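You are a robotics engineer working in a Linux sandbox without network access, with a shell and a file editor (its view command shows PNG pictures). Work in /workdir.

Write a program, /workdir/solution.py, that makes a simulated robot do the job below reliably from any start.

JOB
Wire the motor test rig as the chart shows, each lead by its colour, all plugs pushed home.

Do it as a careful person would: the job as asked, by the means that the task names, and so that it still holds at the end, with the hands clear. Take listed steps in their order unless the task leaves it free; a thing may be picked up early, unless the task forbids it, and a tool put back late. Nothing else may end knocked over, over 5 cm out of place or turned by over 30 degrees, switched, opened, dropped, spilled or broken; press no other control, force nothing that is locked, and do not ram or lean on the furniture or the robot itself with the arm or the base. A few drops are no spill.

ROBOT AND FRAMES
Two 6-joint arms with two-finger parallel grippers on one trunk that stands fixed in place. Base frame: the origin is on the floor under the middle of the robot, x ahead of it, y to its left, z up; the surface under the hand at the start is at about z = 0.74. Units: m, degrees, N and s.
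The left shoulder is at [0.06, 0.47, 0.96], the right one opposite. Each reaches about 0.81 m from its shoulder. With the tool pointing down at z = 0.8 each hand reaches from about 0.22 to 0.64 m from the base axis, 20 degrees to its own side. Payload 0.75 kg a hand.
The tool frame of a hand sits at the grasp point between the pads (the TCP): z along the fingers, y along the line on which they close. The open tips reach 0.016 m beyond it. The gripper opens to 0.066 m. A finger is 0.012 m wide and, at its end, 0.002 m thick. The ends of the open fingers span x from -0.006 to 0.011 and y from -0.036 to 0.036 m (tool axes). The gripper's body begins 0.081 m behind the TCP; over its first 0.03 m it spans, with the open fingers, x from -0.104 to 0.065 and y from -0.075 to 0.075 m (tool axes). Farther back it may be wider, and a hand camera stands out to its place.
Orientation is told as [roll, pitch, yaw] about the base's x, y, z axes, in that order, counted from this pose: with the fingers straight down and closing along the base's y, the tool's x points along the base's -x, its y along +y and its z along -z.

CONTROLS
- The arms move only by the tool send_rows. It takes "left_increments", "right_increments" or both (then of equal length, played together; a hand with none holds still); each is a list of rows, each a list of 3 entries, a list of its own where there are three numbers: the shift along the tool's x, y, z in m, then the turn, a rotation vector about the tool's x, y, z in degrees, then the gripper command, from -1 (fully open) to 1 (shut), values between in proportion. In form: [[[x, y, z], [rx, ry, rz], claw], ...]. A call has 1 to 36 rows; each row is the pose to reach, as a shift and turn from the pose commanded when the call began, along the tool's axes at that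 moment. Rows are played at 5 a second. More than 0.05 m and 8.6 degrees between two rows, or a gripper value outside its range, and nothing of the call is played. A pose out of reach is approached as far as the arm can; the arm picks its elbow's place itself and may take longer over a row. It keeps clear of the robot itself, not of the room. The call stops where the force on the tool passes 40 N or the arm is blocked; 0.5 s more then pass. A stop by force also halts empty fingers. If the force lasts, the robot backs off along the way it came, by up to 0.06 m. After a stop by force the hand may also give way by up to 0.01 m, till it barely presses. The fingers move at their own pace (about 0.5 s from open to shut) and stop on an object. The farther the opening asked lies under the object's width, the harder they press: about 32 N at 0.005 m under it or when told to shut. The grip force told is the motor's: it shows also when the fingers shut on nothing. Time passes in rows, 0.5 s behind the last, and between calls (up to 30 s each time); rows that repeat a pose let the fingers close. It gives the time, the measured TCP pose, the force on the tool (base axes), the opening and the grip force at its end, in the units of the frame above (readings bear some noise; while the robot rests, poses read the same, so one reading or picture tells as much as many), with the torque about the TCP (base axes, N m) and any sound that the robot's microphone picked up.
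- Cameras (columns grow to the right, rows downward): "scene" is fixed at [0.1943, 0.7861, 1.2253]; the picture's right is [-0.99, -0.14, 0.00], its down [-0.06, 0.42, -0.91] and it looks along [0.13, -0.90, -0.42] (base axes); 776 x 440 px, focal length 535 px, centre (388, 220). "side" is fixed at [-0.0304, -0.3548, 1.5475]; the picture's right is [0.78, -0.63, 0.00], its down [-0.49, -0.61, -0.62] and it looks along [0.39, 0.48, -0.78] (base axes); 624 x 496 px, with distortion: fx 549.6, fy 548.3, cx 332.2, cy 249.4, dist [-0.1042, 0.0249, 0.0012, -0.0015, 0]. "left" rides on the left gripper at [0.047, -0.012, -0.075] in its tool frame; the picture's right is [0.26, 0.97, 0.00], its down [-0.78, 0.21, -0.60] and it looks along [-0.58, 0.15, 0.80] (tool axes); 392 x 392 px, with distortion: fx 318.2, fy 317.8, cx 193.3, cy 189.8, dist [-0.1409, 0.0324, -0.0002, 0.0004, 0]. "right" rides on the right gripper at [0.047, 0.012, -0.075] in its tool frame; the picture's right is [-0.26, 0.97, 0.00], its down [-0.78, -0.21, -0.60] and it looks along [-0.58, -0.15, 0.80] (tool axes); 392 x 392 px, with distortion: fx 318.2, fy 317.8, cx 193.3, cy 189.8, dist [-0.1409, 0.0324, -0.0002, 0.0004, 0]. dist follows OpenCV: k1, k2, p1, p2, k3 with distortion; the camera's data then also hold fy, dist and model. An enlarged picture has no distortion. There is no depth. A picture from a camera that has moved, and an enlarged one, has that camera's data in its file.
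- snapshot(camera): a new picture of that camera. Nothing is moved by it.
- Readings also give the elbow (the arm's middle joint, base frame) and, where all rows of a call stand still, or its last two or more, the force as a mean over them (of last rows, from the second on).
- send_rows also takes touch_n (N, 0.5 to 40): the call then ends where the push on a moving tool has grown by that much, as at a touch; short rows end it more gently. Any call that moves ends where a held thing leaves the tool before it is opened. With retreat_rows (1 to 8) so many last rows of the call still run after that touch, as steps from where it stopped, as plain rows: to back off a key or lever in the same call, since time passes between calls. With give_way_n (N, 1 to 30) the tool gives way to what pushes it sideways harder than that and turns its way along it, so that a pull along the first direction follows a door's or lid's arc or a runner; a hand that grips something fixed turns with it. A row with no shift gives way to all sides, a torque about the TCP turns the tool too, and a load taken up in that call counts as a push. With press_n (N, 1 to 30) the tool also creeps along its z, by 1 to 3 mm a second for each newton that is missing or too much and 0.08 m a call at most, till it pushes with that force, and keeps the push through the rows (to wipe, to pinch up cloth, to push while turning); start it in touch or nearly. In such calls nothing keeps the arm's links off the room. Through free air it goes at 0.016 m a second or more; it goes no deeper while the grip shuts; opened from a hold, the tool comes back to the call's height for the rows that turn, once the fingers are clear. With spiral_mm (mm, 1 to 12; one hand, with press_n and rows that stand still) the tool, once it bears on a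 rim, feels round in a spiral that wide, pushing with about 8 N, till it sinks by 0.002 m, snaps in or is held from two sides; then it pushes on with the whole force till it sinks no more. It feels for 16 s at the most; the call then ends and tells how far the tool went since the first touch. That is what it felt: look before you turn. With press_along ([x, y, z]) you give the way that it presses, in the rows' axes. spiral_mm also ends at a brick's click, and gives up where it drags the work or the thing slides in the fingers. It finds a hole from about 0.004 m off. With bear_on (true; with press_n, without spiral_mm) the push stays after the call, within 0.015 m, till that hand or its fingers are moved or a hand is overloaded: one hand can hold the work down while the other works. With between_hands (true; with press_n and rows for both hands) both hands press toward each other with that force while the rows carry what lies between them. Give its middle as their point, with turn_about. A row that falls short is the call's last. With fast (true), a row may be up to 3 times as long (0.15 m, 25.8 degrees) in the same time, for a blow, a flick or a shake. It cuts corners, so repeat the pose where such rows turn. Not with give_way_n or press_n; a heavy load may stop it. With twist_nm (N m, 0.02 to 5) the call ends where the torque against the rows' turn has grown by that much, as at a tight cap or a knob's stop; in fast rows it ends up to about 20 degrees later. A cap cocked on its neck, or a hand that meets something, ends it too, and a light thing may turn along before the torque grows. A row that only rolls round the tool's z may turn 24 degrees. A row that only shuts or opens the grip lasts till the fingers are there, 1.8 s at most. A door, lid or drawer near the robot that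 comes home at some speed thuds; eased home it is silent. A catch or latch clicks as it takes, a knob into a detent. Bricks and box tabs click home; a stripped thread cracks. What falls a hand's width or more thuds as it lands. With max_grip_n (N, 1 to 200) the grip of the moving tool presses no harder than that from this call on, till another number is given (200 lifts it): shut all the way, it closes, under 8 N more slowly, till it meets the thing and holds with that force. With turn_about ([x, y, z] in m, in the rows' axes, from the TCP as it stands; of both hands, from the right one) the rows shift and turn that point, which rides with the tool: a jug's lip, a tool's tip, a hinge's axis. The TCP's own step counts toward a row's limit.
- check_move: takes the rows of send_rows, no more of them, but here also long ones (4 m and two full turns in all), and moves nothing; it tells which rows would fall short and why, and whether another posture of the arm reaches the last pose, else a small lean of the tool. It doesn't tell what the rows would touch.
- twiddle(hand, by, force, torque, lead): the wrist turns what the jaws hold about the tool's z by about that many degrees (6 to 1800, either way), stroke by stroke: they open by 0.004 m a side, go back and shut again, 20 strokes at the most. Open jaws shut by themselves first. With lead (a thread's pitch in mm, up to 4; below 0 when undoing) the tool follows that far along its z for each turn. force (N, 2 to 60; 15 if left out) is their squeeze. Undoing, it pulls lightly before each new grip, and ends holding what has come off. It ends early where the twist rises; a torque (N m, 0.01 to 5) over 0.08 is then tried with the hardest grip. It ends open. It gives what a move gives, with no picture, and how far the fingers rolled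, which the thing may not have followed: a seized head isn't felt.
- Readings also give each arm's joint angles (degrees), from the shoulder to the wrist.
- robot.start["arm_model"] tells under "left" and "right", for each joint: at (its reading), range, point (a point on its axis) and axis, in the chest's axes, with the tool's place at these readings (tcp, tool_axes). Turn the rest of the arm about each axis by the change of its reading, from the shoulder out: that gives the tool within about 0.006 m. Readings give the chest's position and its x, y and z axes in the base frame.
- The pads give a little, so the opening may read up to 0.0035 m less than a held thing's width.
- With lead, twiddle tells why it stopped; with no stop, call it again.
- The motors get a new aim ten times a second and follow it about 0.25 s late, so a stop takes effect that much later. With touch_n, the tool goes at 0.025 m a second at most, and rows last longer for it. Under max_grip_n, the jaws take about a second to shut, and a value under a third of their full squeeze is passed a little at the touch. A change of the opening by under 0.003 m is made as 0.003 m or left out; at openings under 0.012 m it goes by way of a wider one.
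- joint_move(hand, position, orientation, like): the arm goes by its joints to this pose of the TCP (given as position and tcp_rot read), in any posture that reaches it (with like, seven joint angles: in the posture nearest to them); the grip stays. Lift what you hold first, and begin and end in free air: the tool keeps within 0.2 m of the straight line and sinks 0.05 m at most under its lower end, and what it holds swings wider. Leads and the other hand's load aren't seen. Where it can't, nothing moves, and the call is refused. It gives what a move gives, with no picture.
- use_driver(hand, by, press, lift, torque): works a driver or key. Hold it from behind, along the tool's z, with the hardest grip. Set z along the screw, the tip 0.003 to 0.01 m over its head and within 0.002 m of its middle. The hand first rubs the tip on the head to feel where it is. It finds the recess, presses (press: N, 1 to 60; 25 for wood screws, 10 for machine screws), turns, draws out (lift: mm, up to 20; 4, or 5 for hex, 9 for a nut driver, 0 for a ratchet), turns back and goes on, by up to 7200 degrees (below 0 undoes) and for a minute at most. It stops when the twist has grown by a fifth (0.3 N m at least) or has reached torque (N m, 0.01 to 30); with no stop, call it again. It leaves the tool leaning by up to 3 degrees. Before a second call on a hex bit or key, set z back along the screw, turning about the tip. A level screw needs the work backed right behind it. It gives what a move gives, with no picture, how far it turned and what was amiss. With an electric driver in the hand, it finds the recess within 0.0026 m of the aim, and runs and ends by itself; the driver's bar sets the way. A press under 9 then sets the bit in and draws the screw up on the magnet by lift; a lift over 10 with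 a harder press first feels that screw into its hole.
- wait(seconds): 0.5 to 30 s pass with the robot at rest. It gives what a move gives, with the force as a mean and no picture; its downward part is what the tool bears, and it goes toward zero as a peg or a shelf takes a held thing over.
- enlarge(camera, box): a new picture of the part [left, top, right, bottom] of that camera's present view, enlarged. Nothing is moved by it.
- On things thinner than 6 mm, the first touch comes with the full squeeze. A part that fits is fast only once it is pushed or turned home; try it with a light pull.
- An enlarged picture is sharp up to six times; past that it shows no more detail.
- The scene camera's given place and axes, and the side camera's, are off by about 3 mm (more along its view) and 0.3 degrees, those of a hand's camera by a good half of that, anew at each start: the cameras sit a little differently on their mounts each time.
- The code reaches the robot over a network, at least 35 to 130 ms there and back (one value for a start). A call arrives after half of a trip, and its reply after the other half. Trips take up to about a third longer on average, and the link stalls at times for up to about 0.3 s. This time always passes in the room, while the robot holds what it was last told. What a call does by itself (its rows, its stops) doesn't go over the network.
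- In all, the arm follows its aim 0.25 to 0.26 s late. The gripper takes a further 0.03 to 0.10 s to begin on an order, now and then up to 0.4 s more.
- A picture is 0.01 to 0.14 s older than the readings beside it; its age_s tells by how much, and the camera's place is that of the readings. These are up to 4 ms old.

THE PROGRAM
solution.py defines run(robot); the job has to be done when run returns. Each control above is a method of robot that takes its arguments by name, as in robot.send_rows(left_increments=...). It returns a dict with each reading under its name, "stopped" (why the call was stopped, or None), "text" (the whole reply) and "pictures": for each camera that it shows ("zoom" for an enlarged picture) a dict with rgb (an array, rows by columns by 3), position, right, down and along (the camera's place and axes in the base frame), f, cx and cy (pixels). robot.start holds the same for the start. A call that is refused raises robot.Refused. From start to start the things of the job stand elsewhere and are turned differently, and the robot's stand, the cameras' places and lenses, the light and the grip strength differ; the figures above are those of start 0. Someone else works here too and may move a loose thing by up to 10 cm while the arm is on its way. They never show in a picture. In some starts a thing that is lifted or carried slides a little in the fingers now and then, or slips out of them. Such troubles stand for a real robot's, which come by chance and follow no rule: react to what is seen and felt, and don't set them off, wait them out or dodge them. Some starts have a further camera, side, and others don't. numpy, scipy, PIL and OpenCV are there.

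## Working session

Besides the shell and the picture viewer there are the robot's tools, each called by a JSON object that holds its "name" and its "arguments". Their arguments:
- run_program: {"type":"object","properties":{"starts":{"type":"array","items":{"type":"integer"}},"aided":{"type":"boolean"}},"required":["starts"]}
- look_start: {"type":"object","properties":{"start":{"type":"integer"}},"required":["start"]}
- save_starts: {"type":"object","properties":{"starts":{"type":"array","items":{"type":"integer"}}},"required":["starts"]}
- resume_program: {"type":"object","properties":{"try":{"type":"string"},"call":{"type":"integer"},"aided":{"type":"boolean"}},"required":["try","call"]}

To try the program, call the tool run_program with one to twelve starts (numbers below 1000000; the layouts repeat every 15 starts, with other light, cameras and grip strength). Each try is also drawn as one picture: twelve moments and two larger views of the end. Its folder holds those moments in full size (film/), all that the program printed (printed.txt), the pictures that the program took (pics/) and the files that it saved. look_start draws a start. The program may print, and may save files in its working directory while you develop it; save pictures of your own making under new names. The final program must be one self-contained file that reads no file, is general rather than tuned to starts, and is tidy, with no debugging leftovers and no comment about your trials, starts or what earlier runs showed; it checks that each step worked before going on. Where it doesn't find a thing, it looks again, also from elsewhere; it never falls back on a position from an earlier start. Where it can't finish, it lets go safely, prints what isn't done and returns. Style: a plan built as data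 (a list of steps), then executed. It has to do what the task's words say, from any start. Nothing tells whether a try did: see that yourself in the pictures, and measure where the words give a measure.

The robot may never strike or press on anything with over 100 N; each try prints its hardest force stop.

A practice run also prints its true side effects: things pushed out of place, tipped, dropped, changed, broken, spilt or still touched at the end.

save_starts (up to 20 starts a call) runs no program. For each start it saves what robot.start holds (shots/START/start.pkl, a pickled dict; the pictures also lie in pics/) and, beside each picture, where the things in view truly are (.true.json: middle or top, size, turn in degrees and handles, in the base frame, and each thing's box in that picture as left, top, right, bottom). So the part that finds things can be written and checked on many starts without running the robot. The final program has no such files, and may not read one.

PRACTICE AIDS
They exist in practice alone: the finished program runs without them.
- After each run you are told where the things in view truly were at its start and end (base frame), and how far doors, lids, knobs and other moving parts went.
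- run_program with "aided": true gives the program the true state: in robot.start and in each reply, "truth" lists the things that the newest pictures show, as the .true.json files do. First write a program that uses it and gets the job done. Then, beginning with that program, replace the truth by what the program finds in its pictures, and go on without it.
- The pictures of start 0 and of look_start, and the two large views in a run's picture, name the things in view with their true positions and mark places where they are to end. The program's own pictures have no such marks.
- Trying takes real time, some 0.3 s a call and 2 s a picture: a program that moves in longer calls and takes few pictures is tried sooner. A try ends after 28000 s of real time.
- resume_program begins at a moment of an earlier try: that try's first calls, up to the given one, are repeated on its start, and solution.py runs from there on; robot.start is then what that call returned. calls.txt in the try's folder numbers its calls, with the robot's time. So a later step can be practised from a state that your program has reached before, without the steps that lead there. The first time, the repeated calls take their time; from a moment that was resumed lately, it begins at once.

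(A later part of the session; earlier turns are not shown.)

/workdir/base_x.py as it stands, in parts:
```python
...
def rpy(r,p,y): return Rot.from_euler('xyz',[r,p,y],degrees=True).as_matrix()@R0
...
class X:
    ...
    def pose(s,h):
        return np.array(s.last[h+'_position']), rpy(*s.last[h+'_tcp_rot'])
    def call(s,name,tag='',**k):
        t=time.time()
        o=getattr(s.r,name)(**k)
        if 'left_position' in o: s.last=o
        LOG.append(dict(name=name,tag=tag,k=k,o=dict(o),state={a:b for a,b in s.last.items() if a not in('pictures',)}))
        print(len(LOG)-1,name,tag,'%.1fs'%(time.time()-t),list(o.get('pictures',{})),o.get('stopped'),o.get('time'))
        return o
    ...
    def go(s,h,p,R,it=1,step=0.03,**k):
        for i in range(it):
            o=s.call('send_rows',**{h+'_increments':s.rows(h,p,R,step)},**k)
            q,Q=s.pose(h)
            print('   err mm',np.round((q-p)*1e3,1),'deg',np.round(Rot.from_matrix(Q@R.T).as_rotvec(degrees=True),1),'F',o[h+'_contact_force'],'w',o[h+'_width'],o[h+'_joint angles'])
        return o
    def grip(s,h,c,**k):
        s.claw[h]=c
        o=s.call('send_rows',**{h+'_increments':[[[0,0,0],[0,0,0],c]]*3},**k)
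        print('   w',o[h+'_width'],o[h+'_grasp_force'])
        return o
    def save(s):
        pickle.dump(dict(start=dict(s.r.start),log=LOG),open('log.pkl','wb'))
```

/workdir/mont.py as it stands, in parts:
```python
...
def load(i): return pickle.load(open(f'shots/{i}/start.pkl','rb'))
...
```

```bash
cd /workdir; ls -R runs/002_start0 | head -60; head -c 5000 runs/002_start0/printed.txt; head -20 runs/002_start0/calls.txt
```

```text
runs/002_start0:
calls.txt
film
film.png
log.pkl
pics
printed.txt
solution.py

runs/002_start0/film:
00_0s.png
01_7s.png
02_7s.png
03_12s.png
04_12s.png
05_14s.png
06_14s.png
07_19s.png
08_19s.png
09_19s.png
10_19s.png
11_19s.png

runs/002_start0/pics:
000_left.json
000_left.png
000_right.json
000_right.png
000_scene.json
000_scene.png
000_side.json
000_side.png
001_zoom.json
001_zoom.png
002_zoom.json
002_zoom.png
003_zoom.json
003_zoom.png
007_right.json
007_right.png
008_zoom.json
008_zoom.png
012_right.json
012_right.png
013_zoom.json
013_zoom.png
015_right.json
015_right.png
019_left.json
019_left.png
020_zoom.json
020_zoom.png
021_scene.json
021_scene.png
026_left.json
026_left.png
027_zoom.json
027_zoom.png
028_scene.json
028_scene.png
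/workdir/runs/002_start0 ['.link', 'solution.py', 'printed.txt', 'pics']
0 enlarge  0.4s ['zoom'] None None
3.14 times; it has an f, cx and cy of its own
{'position': array([0.1943, 0.7861, 1.2253]), 'right': array([-0.9897, -0.1432,  0.    ]), 'down': array([-0.0601,  0.4156, -0.9076]), 'along': array([ 0.1299, -0.8982, -0.4199]), 'f': 1681.6, 'cx': 900.3, 'cy': -188.6, 'age_s': 0.106, 'rgb': (440, 776, 3)}
1 enlarge  0.5s ['zoom'] None None
2 enlarge  0.3s ['zoom'] None None
3 send_rows  0.5s [] None 2.4
   err mm [ 1.3 -0.3 -1.4] deg [-0.2  0.  -0.4] F [1.9, 2.4, -1.2] w 0.0661 [61.9, 13.6, 0.0, 114.7, -39.5, 44.2, 89.4]
4 send_rows  0.3s [] None 3.6
   err mm [ 0.1 -0.2 -0.6] deg [ 0.2 -0.   0.1] F [1.2, 2.9, -1.1] w 0.0661 [61.9, 13.2, 0.0, 115.1, -39.6, 43.6, 89.1]
5 send_rows  0.3s [] None 4.8
   err mm [-0.3 -1.5 -0.3] deg [-0.3 -0.  -0.1] F [0.9, 1.0, -1.3] w 0.0661 [62.0, 13.2, 0.0, 115.1, -39.5, 44.1, 89.1]
time: 4.8
left_position: [0.3592, 0.2145, 1.0543]
left_tcp_rot: [0.8, 0.7, -0.1]
left_contact_force: [0.9, 0.0, 0.6]
left_mean force: [0.95, -0.6, 0.37]
left_ft_torque: [-0.02, 0.05, -0.04]
left_width: 0.0661
left_grasp_force: 0.0
left_joint angles: [40.5, 7.3, 0.0, 81.9, -0.1, 91.9, 40.4]
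left_elbow: [0.1341, 0.4069, 1.2501]
right_position: [0.3297, -0.1515, 0.8797]
right_tcp_rot: [-0.3, -30.0, 0.1]
right_contact_force: [0.9, 1.0, -1.3]
right_mean force: [0.91, 1.47, -0.8]
right_ft_torque: [0.02, -0.03, 0.09]
right_width: 0.0661
right_grasp_force: 0.1
right_joint angles: [62.0, 13.2, 0.0, 115.1, -39.5, 44.1, 89.1]
right_elbow: [0.1191, -0.358, 1.2389]
right joints allow a turn about the tool's z of: [80.0, -260.0]
chest position: [-0.0, 0.0001, 0.96]
chest axes: [[1.0, 0.0, 0.0], [0.0, 1.0, 0.0], [0.0, 0.0, 1.0]] dict_keys(['stopped', 'text', 'time', 'left_position', 'left_tcp_rot', 'left_contact_force', 'left_mean force', 'left_ft_torque', 'left_width', 'left_grasp_force', 'left_joint angles', 'left_elbow', 'right_position', 'right_tcp_rot', 'right_contact_force', 'right_mean force', 'right_ft_torque', 'right_width', 'right_grasp_force', 'right_joint angles', 'right_elbow', "right joints allow a turn about the tool's z of", 'chest position', 'chest axes', 'truth', 'pictures'])
6 snapshot  0.4s ['right'] None None
taken dict_keys(['stopped', 'text', 'taken', 'truth', 'pictures'])
7 enlarge  0.2s ['zoom'] None None
0.89 times; it has an f, cx and cy of its own
{'position': array([ 0.2504, -0.1383,  0.9207]), 'right': array([0.2235, 0.9668, 0.1234]), 'down': array([ 0.3734, -0.2018,  0.9055]), 'along': array([ 0.9004, -0.1562, -0.406 ]), 'f': 284.0, 'cx': 193.2, 'cy': 189.0, 'age_s': 0.123, 'rgb': (392, 392, 3)}
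8 send_rows  0.5s [] None 6.7
   err mm [-3.2  3.2  6.6] deg [ 0.2 -0.2  0.6] F [-2.2, -2.0, 1.4] w 0.0661 [56.9, 27.5, 0.0, 109.5, -47.2, 34.5, 94.0]
9 send_rows  0.4s [] None 7.8
   err mm [0.3 0.  0.2] deg [0.1 0.2 0. ] F [-1.2, -1.1, 1.8] w 0.0661 [56.2, 28.4, 0.0, 109.3, -47.4, 34.0, 94.2]
10 snapshot  0.2s ['right'] None None
11 enlarge  0.2s ['zoom'] None None
12 send_rows  0.3s [] None 9.5
   w 0.0119 0.1
13 snapshot  0.3s ['right'] None None
14 send_rows  0.6s [] None 12.2
   err mm [ 5.  -1.4  3.7] deg [-0.5 -0.6  0.3] F [0.1, 0.0, 1.3] w 0.0661 [50.9, 15.7, 0.0, 126.4, -55.1, 28.5, 98.7]
15 send_rows  0.4s [] None 13.4
   err mm [-0.3 -0.4  0.6] deg [-0.1  0.1  0.3] F [-0.4, -0.2, 0.1] w 0.0661 [51.4, 15.8, 0.0, 126.9, -54.5, 28.6, 98.5]
16 snapshot  0.3s ['left'] None None
17 enlarge  0.2s ['zoom'] None None
18 snapshot  0.3s ['scene'] None None
19 send_rows  0.5s [] None 15.8
   err mm [-0.3  3.  -2. ] deg [ 0.2 -0.  -0.2] F [1.2, 1.8, -1.4] w 0.0119 [52.7, -2.0, 0.0, 131.6, -39.9, 38.2, 82.1]
20 send_rows  0.5s [] None 17.9
   err mm [-4.   5.5 -2.4] deg [ 0.8  0.3 -0.1] F [-1.0, 2.8, -0.4] w 0.0661 [66.5, 32.5, 0.0, 96.7, -39.6, 46.0, 93.1]
21 send_rows  0.3s [] None 19.1
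   err mm [-1.8 -1.3 -0.8] deg [ 0.   0.1 -0.4] F [-1.5, 2.6, -0.8] w 0.0661 [66.5, 32.9, 0.0, 95.6, -39.5, 45.7, 92.8]
22 snapshot  0.4s ['left'] None None
23 enlarge  0.2s ['zoom'] None None
24 snapshot  0.3s ['scene'] None None
25 snapshot  0.4s ['side'] None None
1 0.1 s enlarge
2 0.2 s enlarge
3 0.2 s enlarge
4 2.4 s send_rows
5 3.6 s send_rows
6 4.8 s send_rows
7 4.8 s snapshot
8 4.9 s enlarge
9 6.7 s send_rows
10 7.8 s send_rows
11 7.9 s snapshot
12 8.0 s enlarge
13 9.5 s send_rows
14 9.6 s snapshot
15 12.2 s send_rows
16 13.4 s send_rows
17 13.4 s snapshot
18 13.5 s enlarge
19 13.6 s snapshot
20 15.8 s send_rows
```

```bash
cd /workdir; cat > grid.py <<'E'
import sys, numpy as np, cv2
def grid(ims,out,cols=3,h=392,names=None):
    t=[]
    for i,im in enumerate(ims):
        im=cv2.resize(im,(int(im.shape[1]*h/im.shape[0]),h),interpolation=cv2.INTER_AREA if im.shape[0]>h else cv2.INTER_CUBIC).copy()
        if names: cv2.putText(im,str(names[i]),(3,16),0,0.55,(255,0,255),2)
        t.append(im)
    rows=[np.hstack(t[i:i+cols]) for i in range(0,len(t),cols)]
    W=max(r.shape[1] for r in rows)
    cv2.imwrite(out,np.vstack([np.pad(r,((0,0),(0,W-r.shape[1]),(0,0))) for r in rows]))
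if __name__=='__main__':
    out,cols,h=sys.argv[1],int(sys.argv[2]),int(sys.argv[3]); f=sys.argv[4:]
    grid([cv2.imread(a) for a in f],out,cols,h,[a.split('/')[-1][:-4] for a in f])
E
P=runs/002_start0/pics; python3 grid.py v/a.png 2 440 $P/001_zoom.png $P/002_zoom.png $P/003_zoom.png $P/028_scene.png; python3 grid.py v/b.png 3 500 $P/007_right.png $P/012_right.png $P/015_right.png $P/019_left.png $P/026_left.png $P/027_zoom.png
```

```text
(no output)
```

View /workdir/v/a.png

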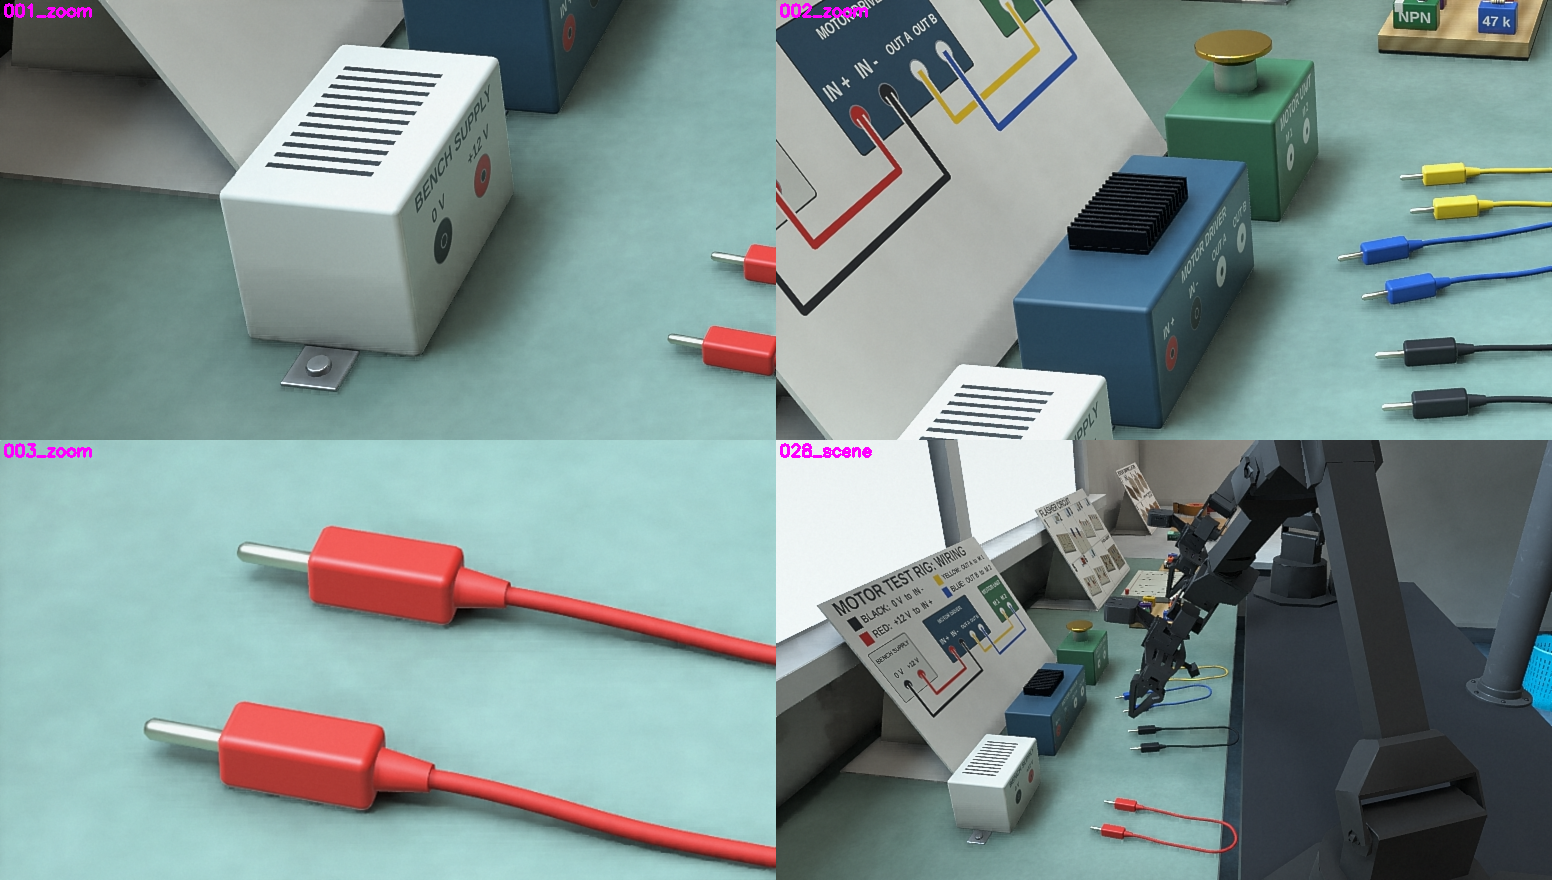

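View /workdir/v/b.png

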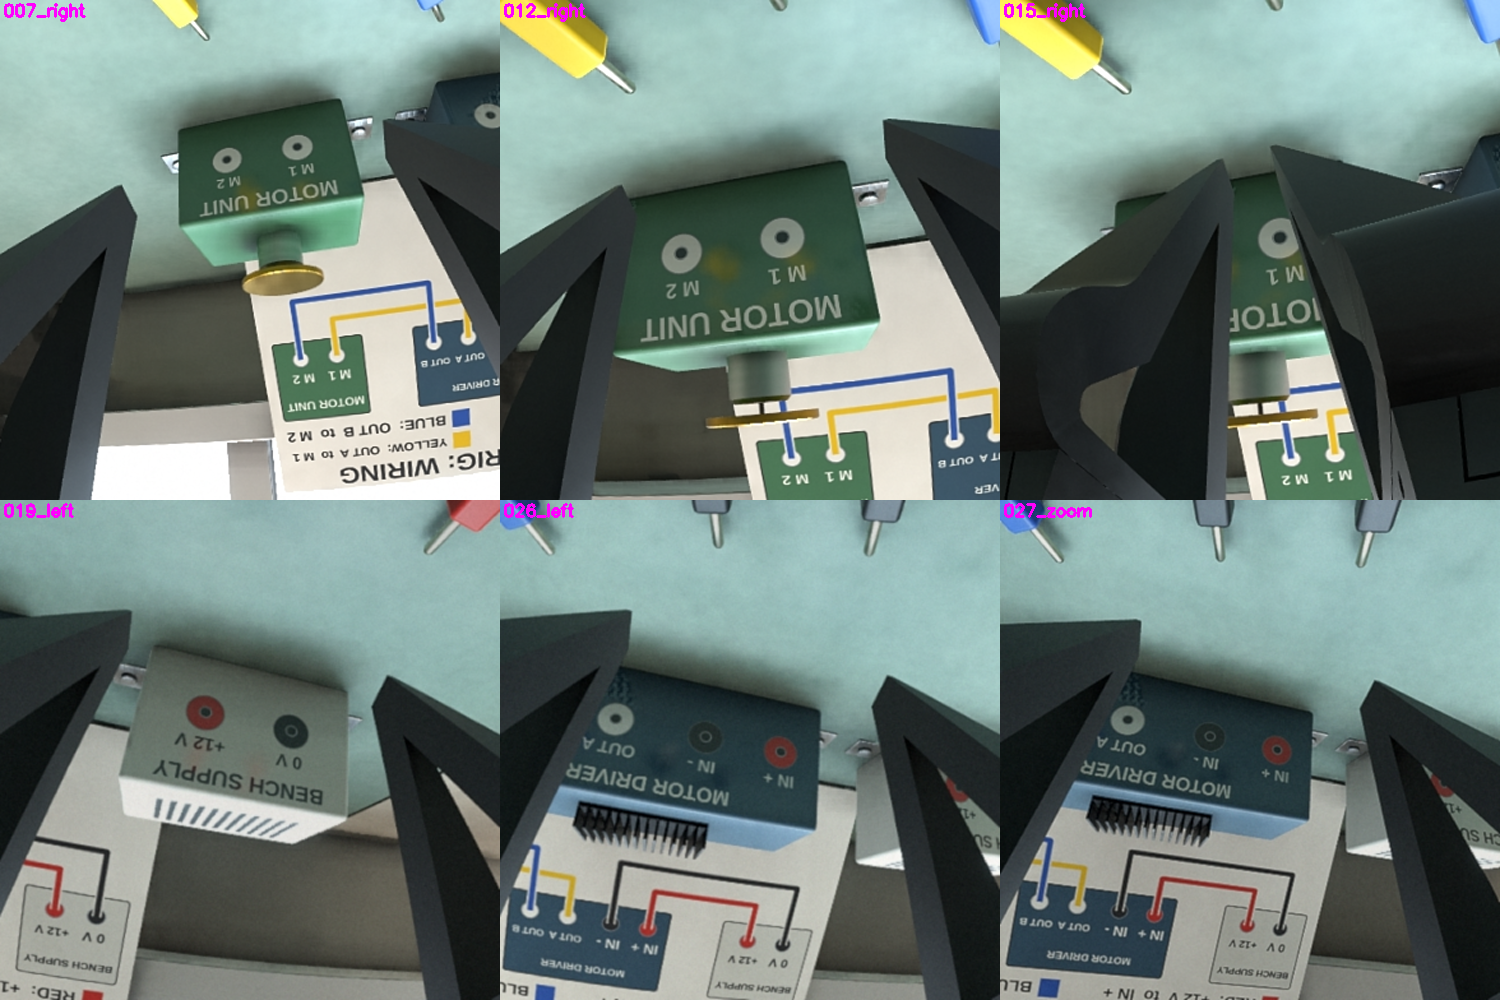

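```bash
cd /workdir; cat > geo.py <<'E'
import numpy as np, cv2, pickle, json
def ray(p,u,v):
    K=np.array([[p['f'],0,p['cx']],[0,p.get('fy',p['f']),p['cy']],[0,0,1]])
    xy=cv2.undistortPoints(np.array([[[u,v]]],float),K,np.array(p.get('dist',np.zeros(5)),float))[0,0]
    return np.array(p['right'])*xy[0]+np.array(p['down'])*xy[1]+np.array(p['along'])
def onz(p,u,v,z=0.74):
    d=ray(p,u,v); o=np.array(p['position']); return o+d*(z-o[2])/d[2]
def onplane(p,u,v,P,n):
    d=ray(p,u,v); o=np.array(p['position']); return o+d*((P-o)@n)/(d@n)
E
python3 - <<'E'
from geo import *
np.set_printoptions(precision=4,suppress=True)
L=pickle.load(open('runs/002_start0/log.pkl','rb'))['log']
p=L[0]['o']['pictures']['zoom']
a,b,c=onz(p,248,337),onz(p,420,355),onz(p,515,192)
print(a,b,c,np.linalg.norm(a-b),np.linalg.norm(b-c),np.degrees(np.arctan2(*(a-b)[1::-1])),np.degrees(np.arctan2(*(b-c)[1::-1])))
n=np.cross(b-c,[0,0,1]);n/=np.linalg.norm(n)
for uv in [(443,240),(483,176),(404,212),(500,56)]: print(onplane(p,*uv,b,n)-b)
p=L[1]['o']['pictures']['zoom']
b,c=onz(p,1162-776,428),onz(p,1254-776,272)
print(b,c,np.linalg.norm(b-c))
n=np.cross(b-c,[0,0,1]);n/=np.linalg.norm(n)
for uv in [(1172,352),(1196,313),(1221,271),(1242,236),(1147,310),(1247,160)]: print(onplane(p,uv[0]-776,uv[1],b,n)-b)
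b,c=onz(p,1281-776,221),onz(p,1319-776,155)
print(b,c,np.linalg.norm(b-c))
n=np.cross(b-c,[0,0,1]);n/=np.linalg.norm(n)
for uv in [(1290,156),(1305,130),(1274,115),(1314,61)]: print(onplane(p,uv[0]-776,uv[1],b,n)-b)
p=L[2]['o']['pictures']['zoom']
for uv,z in [((144,728-440),.746),((226,740-440),.746),((376,768-440),.746),((432,778-440),.746),((224,735-440),.752),((378,755-440),.752)]: print(onz(p,*uv,z))
print(L[2]['o']['truth'][:3])
E
```

```text
[0.5357 0.2945 0.74  ] [0.4618 0.2942 0.74  ] [0.4605 0.1875 0.74  ] 0.07396190896655307 0.10675031193243295 0.18799181678794108 89.33493236496422
[-0.0004 -0.0325  0.032 ]
[-0.0009 -0.0764  0.0317]
[-0.0001 -0.0047  0.068 ]
[-0.0013 -0.1079  0.0734]
[0.461  0.1241 0.74  ] [ 0.4586 -0.0461  0.74  ] 0.1702911501462392
[-0.0003 -0.0239  0.0324]
[-0.0009 -0.0642  0.0328]
[-0.0016 -0.1102  0.0341]
[-0.0022 -0.1522  0.0351]
[0.0001 0.0037 0.0747]
[-0.0024 -0.1717  0.0771]
[ 0.4596 -0.1159  0.74  ] [ 0.459  -0.2209  0.74  ] 0.10499267462370489
[-0.0002 -0.03    0.034 ]
[-0.0004 -0.0708  0.0352]
[0.     0.0014 0.0779]
[-0.0006 -0.1036  0.0741]
[0.3631 0.2768 0.746 ]
[0.3471 0.2777 0.746 ]
[0.3178 0.2808 0.746 ]
[0.307  0.2819 0.746 ]
[0.3459 0.2828 0.752 ]
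[0.3166 0.2838 0.752 ]
[{'name': 'black test lead', 'centre': [0.238, 0.041, 0.743], 'corners': [[0.186, 0.05, 0.742], [0.195, 0.009, 0.742], [0.312, 0.035, 0.746], [0.297, 0.085, 0.746]], 'top_z': 0.746}, {'name': 'black banana plug', 'centre': [0.322, 0.092, 0.746], 'size': [0.012, 0.012, 0.056], 'yaw': -74.0, 'tilt': 90, 'foot_top_z': [0.74, 0.752]}, {'name': 'black banana plug', 'centre': [0.337, 0.042, 0.746], 'size': [0.012, 0.012, 0.056], 'yaw': -74.0, 'tilt': 90, 'foot_top_z': [0.74, 0.752]}]
```

```bash
cd /workdir; cat > t2.py <<'E'
def run(robot):
    x=X(robot)
    try:
        T=[t for t in robot.start['truth'] if t['name']=='yellow banana plug']
        t=T[0]; c=np.array(t['centre']); yaw=t['yaw']+90
        R=rpy(0,-30,yaw)
        x.claw['right']=0.0
        for back in (0.10,0.05,0.025):
            x.go('right',c-R[:,2]*(0.008+back),R,it=2)
            x.call('snapshot',camera='right')
        x.call('enlarge',camera='scene',box=[330,190,430,260])
        x.go('right',c-R[:,2]*(0.008+0.005),R,it=2)
        x.call('snapshot',camera='right')
        x.call('enlarge',camera='scene',box=[330,190,430,260])
        o=x.go('right',x.pose('right')[0]-[0,0,0.012],R,it=1,step=0.002,touch_n=4); print(o['text'])
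        x.call('snapshot',camera='right')
        x.call('enlarge',camera='scene',box=[330,190,430,260])
        x.go('right',x.pose('right')[0]+[0,0,0.002],R,it=1)
        x.grip('right',1)
        x.call('snapshot',camera='right')
        x.call('enlarge',camera='scene',box=[330,190,430,260])
        x.go('right',x.pose('right')[0]+[0,0,0.03],R,it=1)
        x.call('snapshot',camera='right')
        o=x.call('enlarge',camera='scene',box=[330,170,430,240])
        print([t for t in o['truth'] if t['name']=='yellow banana plug'],x.pose('right'))
        x.go('right',[0.40,-0.14,0.77],rpy(0,-30,0),it=2)
        x.call('snapshot',camera='right')
        x.call('enlarge',camera='right',box=[130,70,280,220])
        o=x.call('enlarge',camera='scene',box=[300,170,400,240])
        print([t for t in o['truth'] if t['name']=='yellow banana plug'],x.pose('right'))
    finally:
        x.save()
E
cat base_x.py t2.py > solution.py
```

```text
(no output)
```

{"name": "run_program", "arguments": {"starts": [0], "aided": true}}

```text
start 0: the program ran to its end; ended at 20 s after 29 calls; force stops 0; side effects: rig yellow lead a is still touched; picture: runs/003_start0/film.png
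truly, at the start (base frame, m): black test lead middle [0.238, 0.041, 0.743]; black banana plug middle [0.322, 0.092, 0.746], turned -74.0 degrees; black banana plug middle [0.337, 0.042, 0.746], turned -74.0 degrees; red test lead middle [0.239, 0.265, 0.743]; red banana plug middle [0.337, 0.282, 0.746], turned -95.0 degrees; red banana plug middle [0.332, 0.23, 0.746], turned -95.0 degrees; yellow test lead middle [0.268, -0.193, 0.743]; yellow banana plug middle [0.351, -0.138, 0.746], turned -72.0 degrees; yellow banana plug middle [0.367, -0.187, 0.746], turned -72.0 degrees; blue test lead middle [0.29, -0.096, 0.743]; blue banana plug middle [0.36, -0.026, 0.746], turned -61.0 degrees; blue banana plug middle [0.386, -0.072, 0.746], turned -61.0 degrees; wiring chart middle [0.668, 0.005, 0.873], turned -90.0 degrees; blue resistor block middle [0.362, -0.448, 0.765], turned -90.0 degrees; transistor block middle [0.432, -0.448, 0.766], turned -90.0 degrees
truly, at the end (base frame, m): black test lead middle [0.238, 0.041, 0.743]; black banana plug middle [0.322, 0.092, 0.746], turned -74.0 degrees; black banana plug middle [0.337, 0.042, 0.746], turned -74.0 degrees; red test lead middle [0.239, 0.265, 0.743]; red banana plug middle [0.337, 0.282, 0.746], turned -95.0 degrees; red banana plug middle [0.332, 0.23, 0.746], turned -95.0 degrees; yellow test lead middle [0.299, -0.16, 0.747]; yellow banana plug middle [0.404, -0.143, 0.758], turned -89.0 degrees; yellow banana plug middle [0.383, -0.193, 0.746], turned -90.0 degrees; blue test lead middle [0.29, -0.096, 0.743]; blue banana plug middle [0.36, -0.026, 0.746], turned -61.0 degrees; blue banana plug middle [0.386, -0.072, 0.746], turned -61.0 degrees; wiring chart middle [0.668, 0.005, 0.873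], turned -90.0 degrees; transistor block middle [0.432, -0.448, 0.766], turned -90.0 degrees; block holder middle [0.397, -0.5, 0.748], turned -90.0 degrees; purple resistor block middle [0.432, -0.5, 0.765], turned -90.0 degrees
rque: [0.02, 0.04, -0.01]
right_width: 0.0328
right_grasp_force: 0.1
right_joint angles: [57.5, 30.3, 0.0, 119.4, -72.4, 19.9, 106.9]
right_elbow: [0.169, -0.299, 1.1891]
right joints allow a turn about the tool's z of: [70.0, -280.0]
chest position: [-0.0, 0.0001, 0.96]
chest axes: [[1.0, 0.0, 0.0001], [0.0, 1.0, 0.0], [-0.0001, 0.0, 1.0]]
stopped in row 2 (right hand): the force on the tool changed by as much as was asked; the commanded pose now lies on the row's line, as far along as the tool got
15 snapshot  0.2s ['right'] None None
16 enlarge  0.3s ['zoom'] None None
17 send_rows  0.3s [] None 13.5
   err mm [ 0.  -0.4 -1.9] deg [ 0.1  0.1 -0.1] F [1.5, 0.9, 0.7] w 0.0329 [57.2, 30.1, 0.0, 119.3, -71.0, 19.4, 105.3]
18 send_rows  0.6s [] None 14.9
   w 0.011 31.8
19 snapshot  0.3s ['right'] None None
20 enlarge  0.3s ['zoom'] None None
21 send_rows  0.8s [] None 16.4
   err mm [-0.9 -0.8 -2.5] deg [-0.4  0.5 -0. ] F [0.8, 0.9, -2.8] w 0.011 [57.3, 25.5, 0.0, 119.4, -58.3, 21.6, 91.8]
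22 snapshot  0.4s ['right'] None None
23 enlarge  0.5s ['zoom'] None None
[{'name': 'yellow banana plug', 'centre': [0.35, -0.146, 0.773], 'size': [0.012, 0.012, 0.056], 'yaw': -71.0, 'tilt': 89, 'foot_top_z': [0.767, 0.78]}, {'name': 'yellow banana plug', 'centre': [0.367, -0.187, 0.746], 'size': [0.012, 0.012, 0.056], 'yaw': -71.0, 'tilt': 90, 'foot_top_z': [0.74, 0.752]}] (array([ 0.3457, -0.1415,  0.7858]), array([[-0.82810243, -0.30822901,  0.46823203],
       [-0.2706656 ,  0.95130125,  0.14753327],
       [-0.49090375, -0.00456164, -0.87120187]]))
24 send_rows  1.1s [] None 18.1
   err mm [-2.5  0.4  6.4] deg [ 0.3 -0.2  0.6] F [0.4, -2.2, 1.2] w 0.011 [54.2, 33.0, 0.0, 107.2, -51.4, 31.1, 96.6]
25 send_rows  0.7s [] None 19.3
   err mm [0.  1.  0.5] deg [ 0.   0.1 -0.4] F [-1.6, -2.3, 0.5] w 0.011 [54.0, 34.3, 0.0, 106.0, -50.8, 31.5, 96.7]
26 snapshot  0.4s ['right'] None None
27 enlarge  0.3s ['zoom'] None None
28 enlarge  0.4s ['zoom'] None None
[{'name': 'yellow banana plug', 'centre': [0.404, -0.143, 0.758], 'size': [0.012, 0.012, 0.056], 'yaw': -89.0, 'tilt': 90, 'foot_top_z': [0.752, 0.764]}, {'name': 'yellow banana plug', 'centre': [0.383, -0.193, 0.746], 'size': [0.012, 0.012, 0.056], 'yaw': -90.0, 'tilt': 90, 'foot_top_z': [0.74, 0.752]}] (array([ 0.4   , -0.139 ,  0.7705]), array([[-8.66875623e-01,  6.98126030e-03,  4.98475592e-01],
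       [ 6.05203186e-03,  9.99975631e-01, -3.48007267e-03],
       [-4.98487740e-01,  2.16840434e-19, -8.66896749e-01]]))
```

```bash
cd /workdir; P=runs/003_start0/pics; head -30 runs/003_start0/printed.txt; python3 grid.py v/a.png 3 300 $(ls $P/*zoom.png); python3 grid.py v/b.png 4 450 $(ls $P/*right.png | tail -n +2)
```

```text
0 send_rows  0.6s [] None 2.2
   err mm [2.8 1.8 5.1] deg [ 0.5 -0.7 -0.4] F [1.0, 0.8, 0.2] w 0.0329 [63.1, 12.1, 0.0, 126.3, -50.4, 28.0, 88.1]
1 send_rows  0.3s [] None 3.4
   err mm [-1.5  1.4  1.4] deg [0.7 0.1 0.4] F [-0.2, 0.8, 0.7] w 0.0329 [63.1, 12.1, 0.0, 127.0, -49.9, 26.8, 87.3]
2 snapshot  0.4s ['right'] None None
3 send_rows  0.3s [] None 4.8
   err mm [-1.9 -4.8 -4.9] deg [-1.1  0.3  0.3] F [-1.1, -0.9, 2.3] w 0.0329 [60.0, 22.2, 0.0, 124.1, -61.0, 22.7, 96.6]
4 send_rows  0.3s [] None 5.9
   err mm [-0.6 -0.9 -2.5] deg [-0.3  0.3 -0.2] F [-1.6, -0.8, 0.1] w 0.0329 [60.0, 22.2, 0.0, 123.5, -60.4, 22.5, 96.6]
5 snapshot  0.3s ['right'] None None
6 send_rows  0.3s [] None 7.3
   err mm [0.9 1.  4. ] deg [ 0.3 -0.4  0.1] F [-0.9, -0.7, 2.2] w 0.0329 [58.7, 26.0, 0.0, 121.4, -67.1, 20.8, 102.1]
7 send_rows  0.3s [] None 8.5
   err mm [-0.4  0.3 -1.2] deg [-0.   0.3  0. ] F [-0.6, -2.0, 1.5] w 0.0329 [58.6, 26.7, 0.0, 121.3, -66.2, 20.5, 101.4]
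8 snapshot  0.3s ['right'] None None
9 enlarge  0.3s ['zoom'] None None
10 send_rows  0.3s [] None 9.8
   err mm [ 1.  -1.2  0.7] deg [ 0.3 -0.   0.1] F [-0.4, -1.8, 1.7] w 0.0329 [57.3, 30.0, 0.0, 119.6, -72.1, 19.2, 106.5]
11 send_rows  0.3s [] None 11.0
   err mm [ 1.6 -1.   0.5] deg [ 0.  -0.3 -0.2] F [-2.3, -2.3, 3.0] w 0.0329 [57.4, 30.2, 0.0, 119.4, -72.4, 19.7, 106.8]
12 snapshot  0.3s ['right'] None None
13 enlarge  0.3s ['zoom'] None None
14 send_rows  0.3s [] stopped in row 2 (right hand): the force on the tool changed by as much as was asked; the commanded pose now lies on the row's line, as far along as the tool got 12.2
   err mm [ 0.   0.2 12. ] deg [-0.  -0.4 -0.2] F [-1.0, -0.4, 3.9] w 0.0328 [57.5, 30.3, 0.0, 119.4, -72.4, 19.9, 106.9]
time: 12.2
left_position: [0.3591, 0.2145, 1.0543]
left_tcp_rot: [0.8, 0.7, -0.1]
left_contact_force: [-0.2, -0.1, 1.1]
left_ft_torque: [0.04, 0.06, -0.03]
left_width: 0.0661
```

View /workdir/v/a.png

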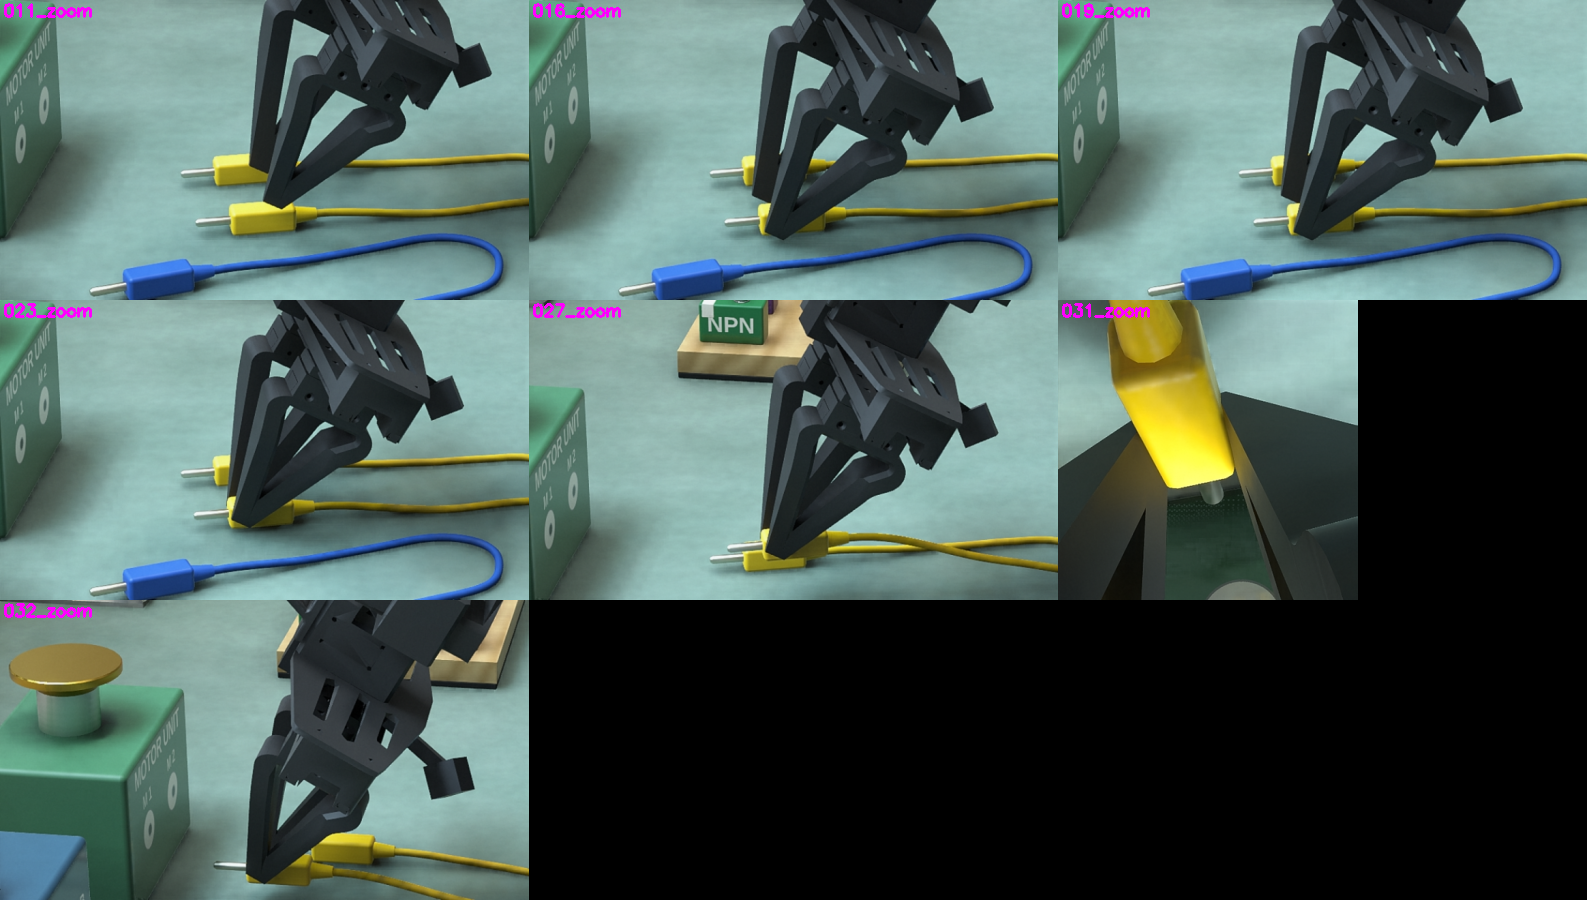

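View /workdir/v/b.png

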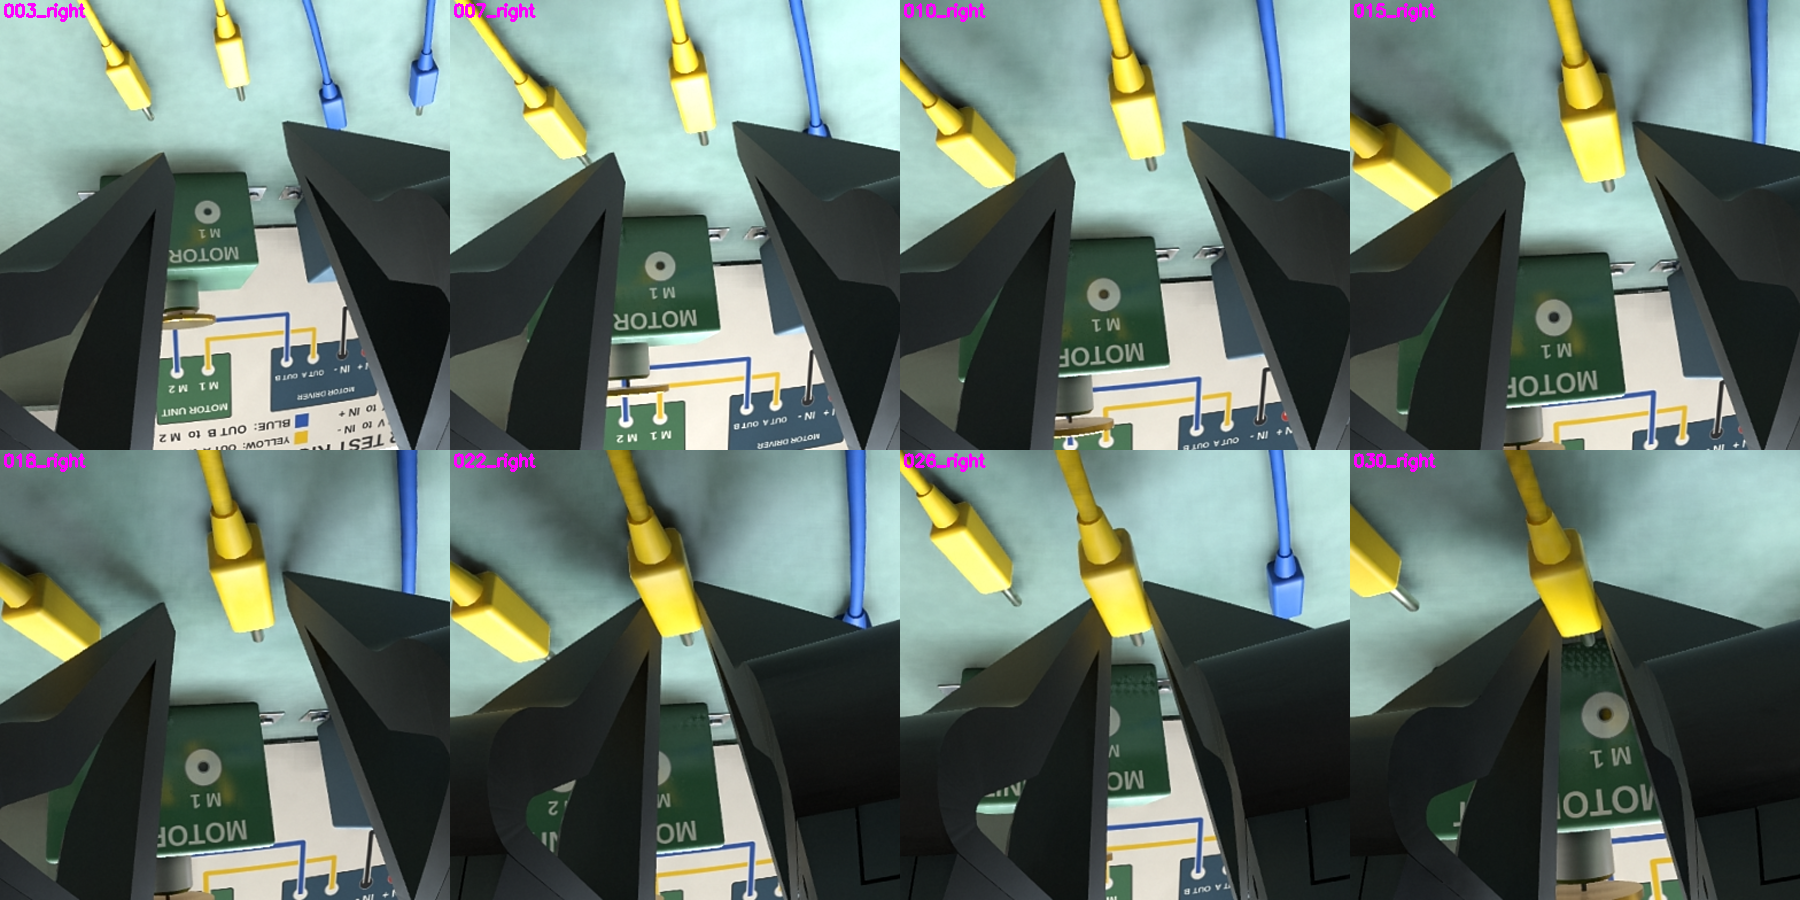

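```bash
cd /workdir; cat > t3.py <<'E'
def run(robot):
    x=X(robot)
    rng=np.random.default_rng(1)
    try:
        for h,s,ys,park in (('left',1,[0.24,0.24,0.1,0.04],[0.3,0.42,1.0]),('right',-1,[-0.17,-0.17,-0.03,0.0],[0.3,-0.42,1.0])):
            x.go(h,park,rpy(0,-20,0))
        for b in ([150,270,310,420],[220,200,330,320],[260,170,350,250]): x.call('enlarge',camera='scene',box=b)
        for b in ([300,120,400,220],[380,190,490,300],[470,260,580,370]): x.call('enlarge',camera='side',box=b)
        for h,s,ys,park in (('left',1,[0.24,0.24,0.1,0.06],[0.3,0.42,1.0]),('right',-1,[-0.17,-0.17,-0.03,0.0],[0.3,-0.42,1.0])):
            for i in range(28):
                tgt=np.array([0.46,ys[i//7],0.775])
                tilt=rng.uniform(15,48); yaw=rng.uniform(-30,30); d=rng.uniform(0.07,0.16)
                R=rpy(rng.uniform(-8,8),-tilt,yaw)
                v=R@np.array([-0.55,0,0.83]); v[2]=min(v[2],-0.25)
                p=tgt-v*d
                x.go(h,p,R)
                x.call('snapshot',camera=h)
                x.call('enlarge',camera=h,box=[80,40,320,280])
            x.go(h,x.pose(h)[0]+[-0.03,0,0.08],rpy(0,-20,0))
            x.go(h,park,rpy(0,-20,0))
    finally:
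        x.save()
E
cat base_x.py t3.py > solution.py
```

```text
(no output)
```

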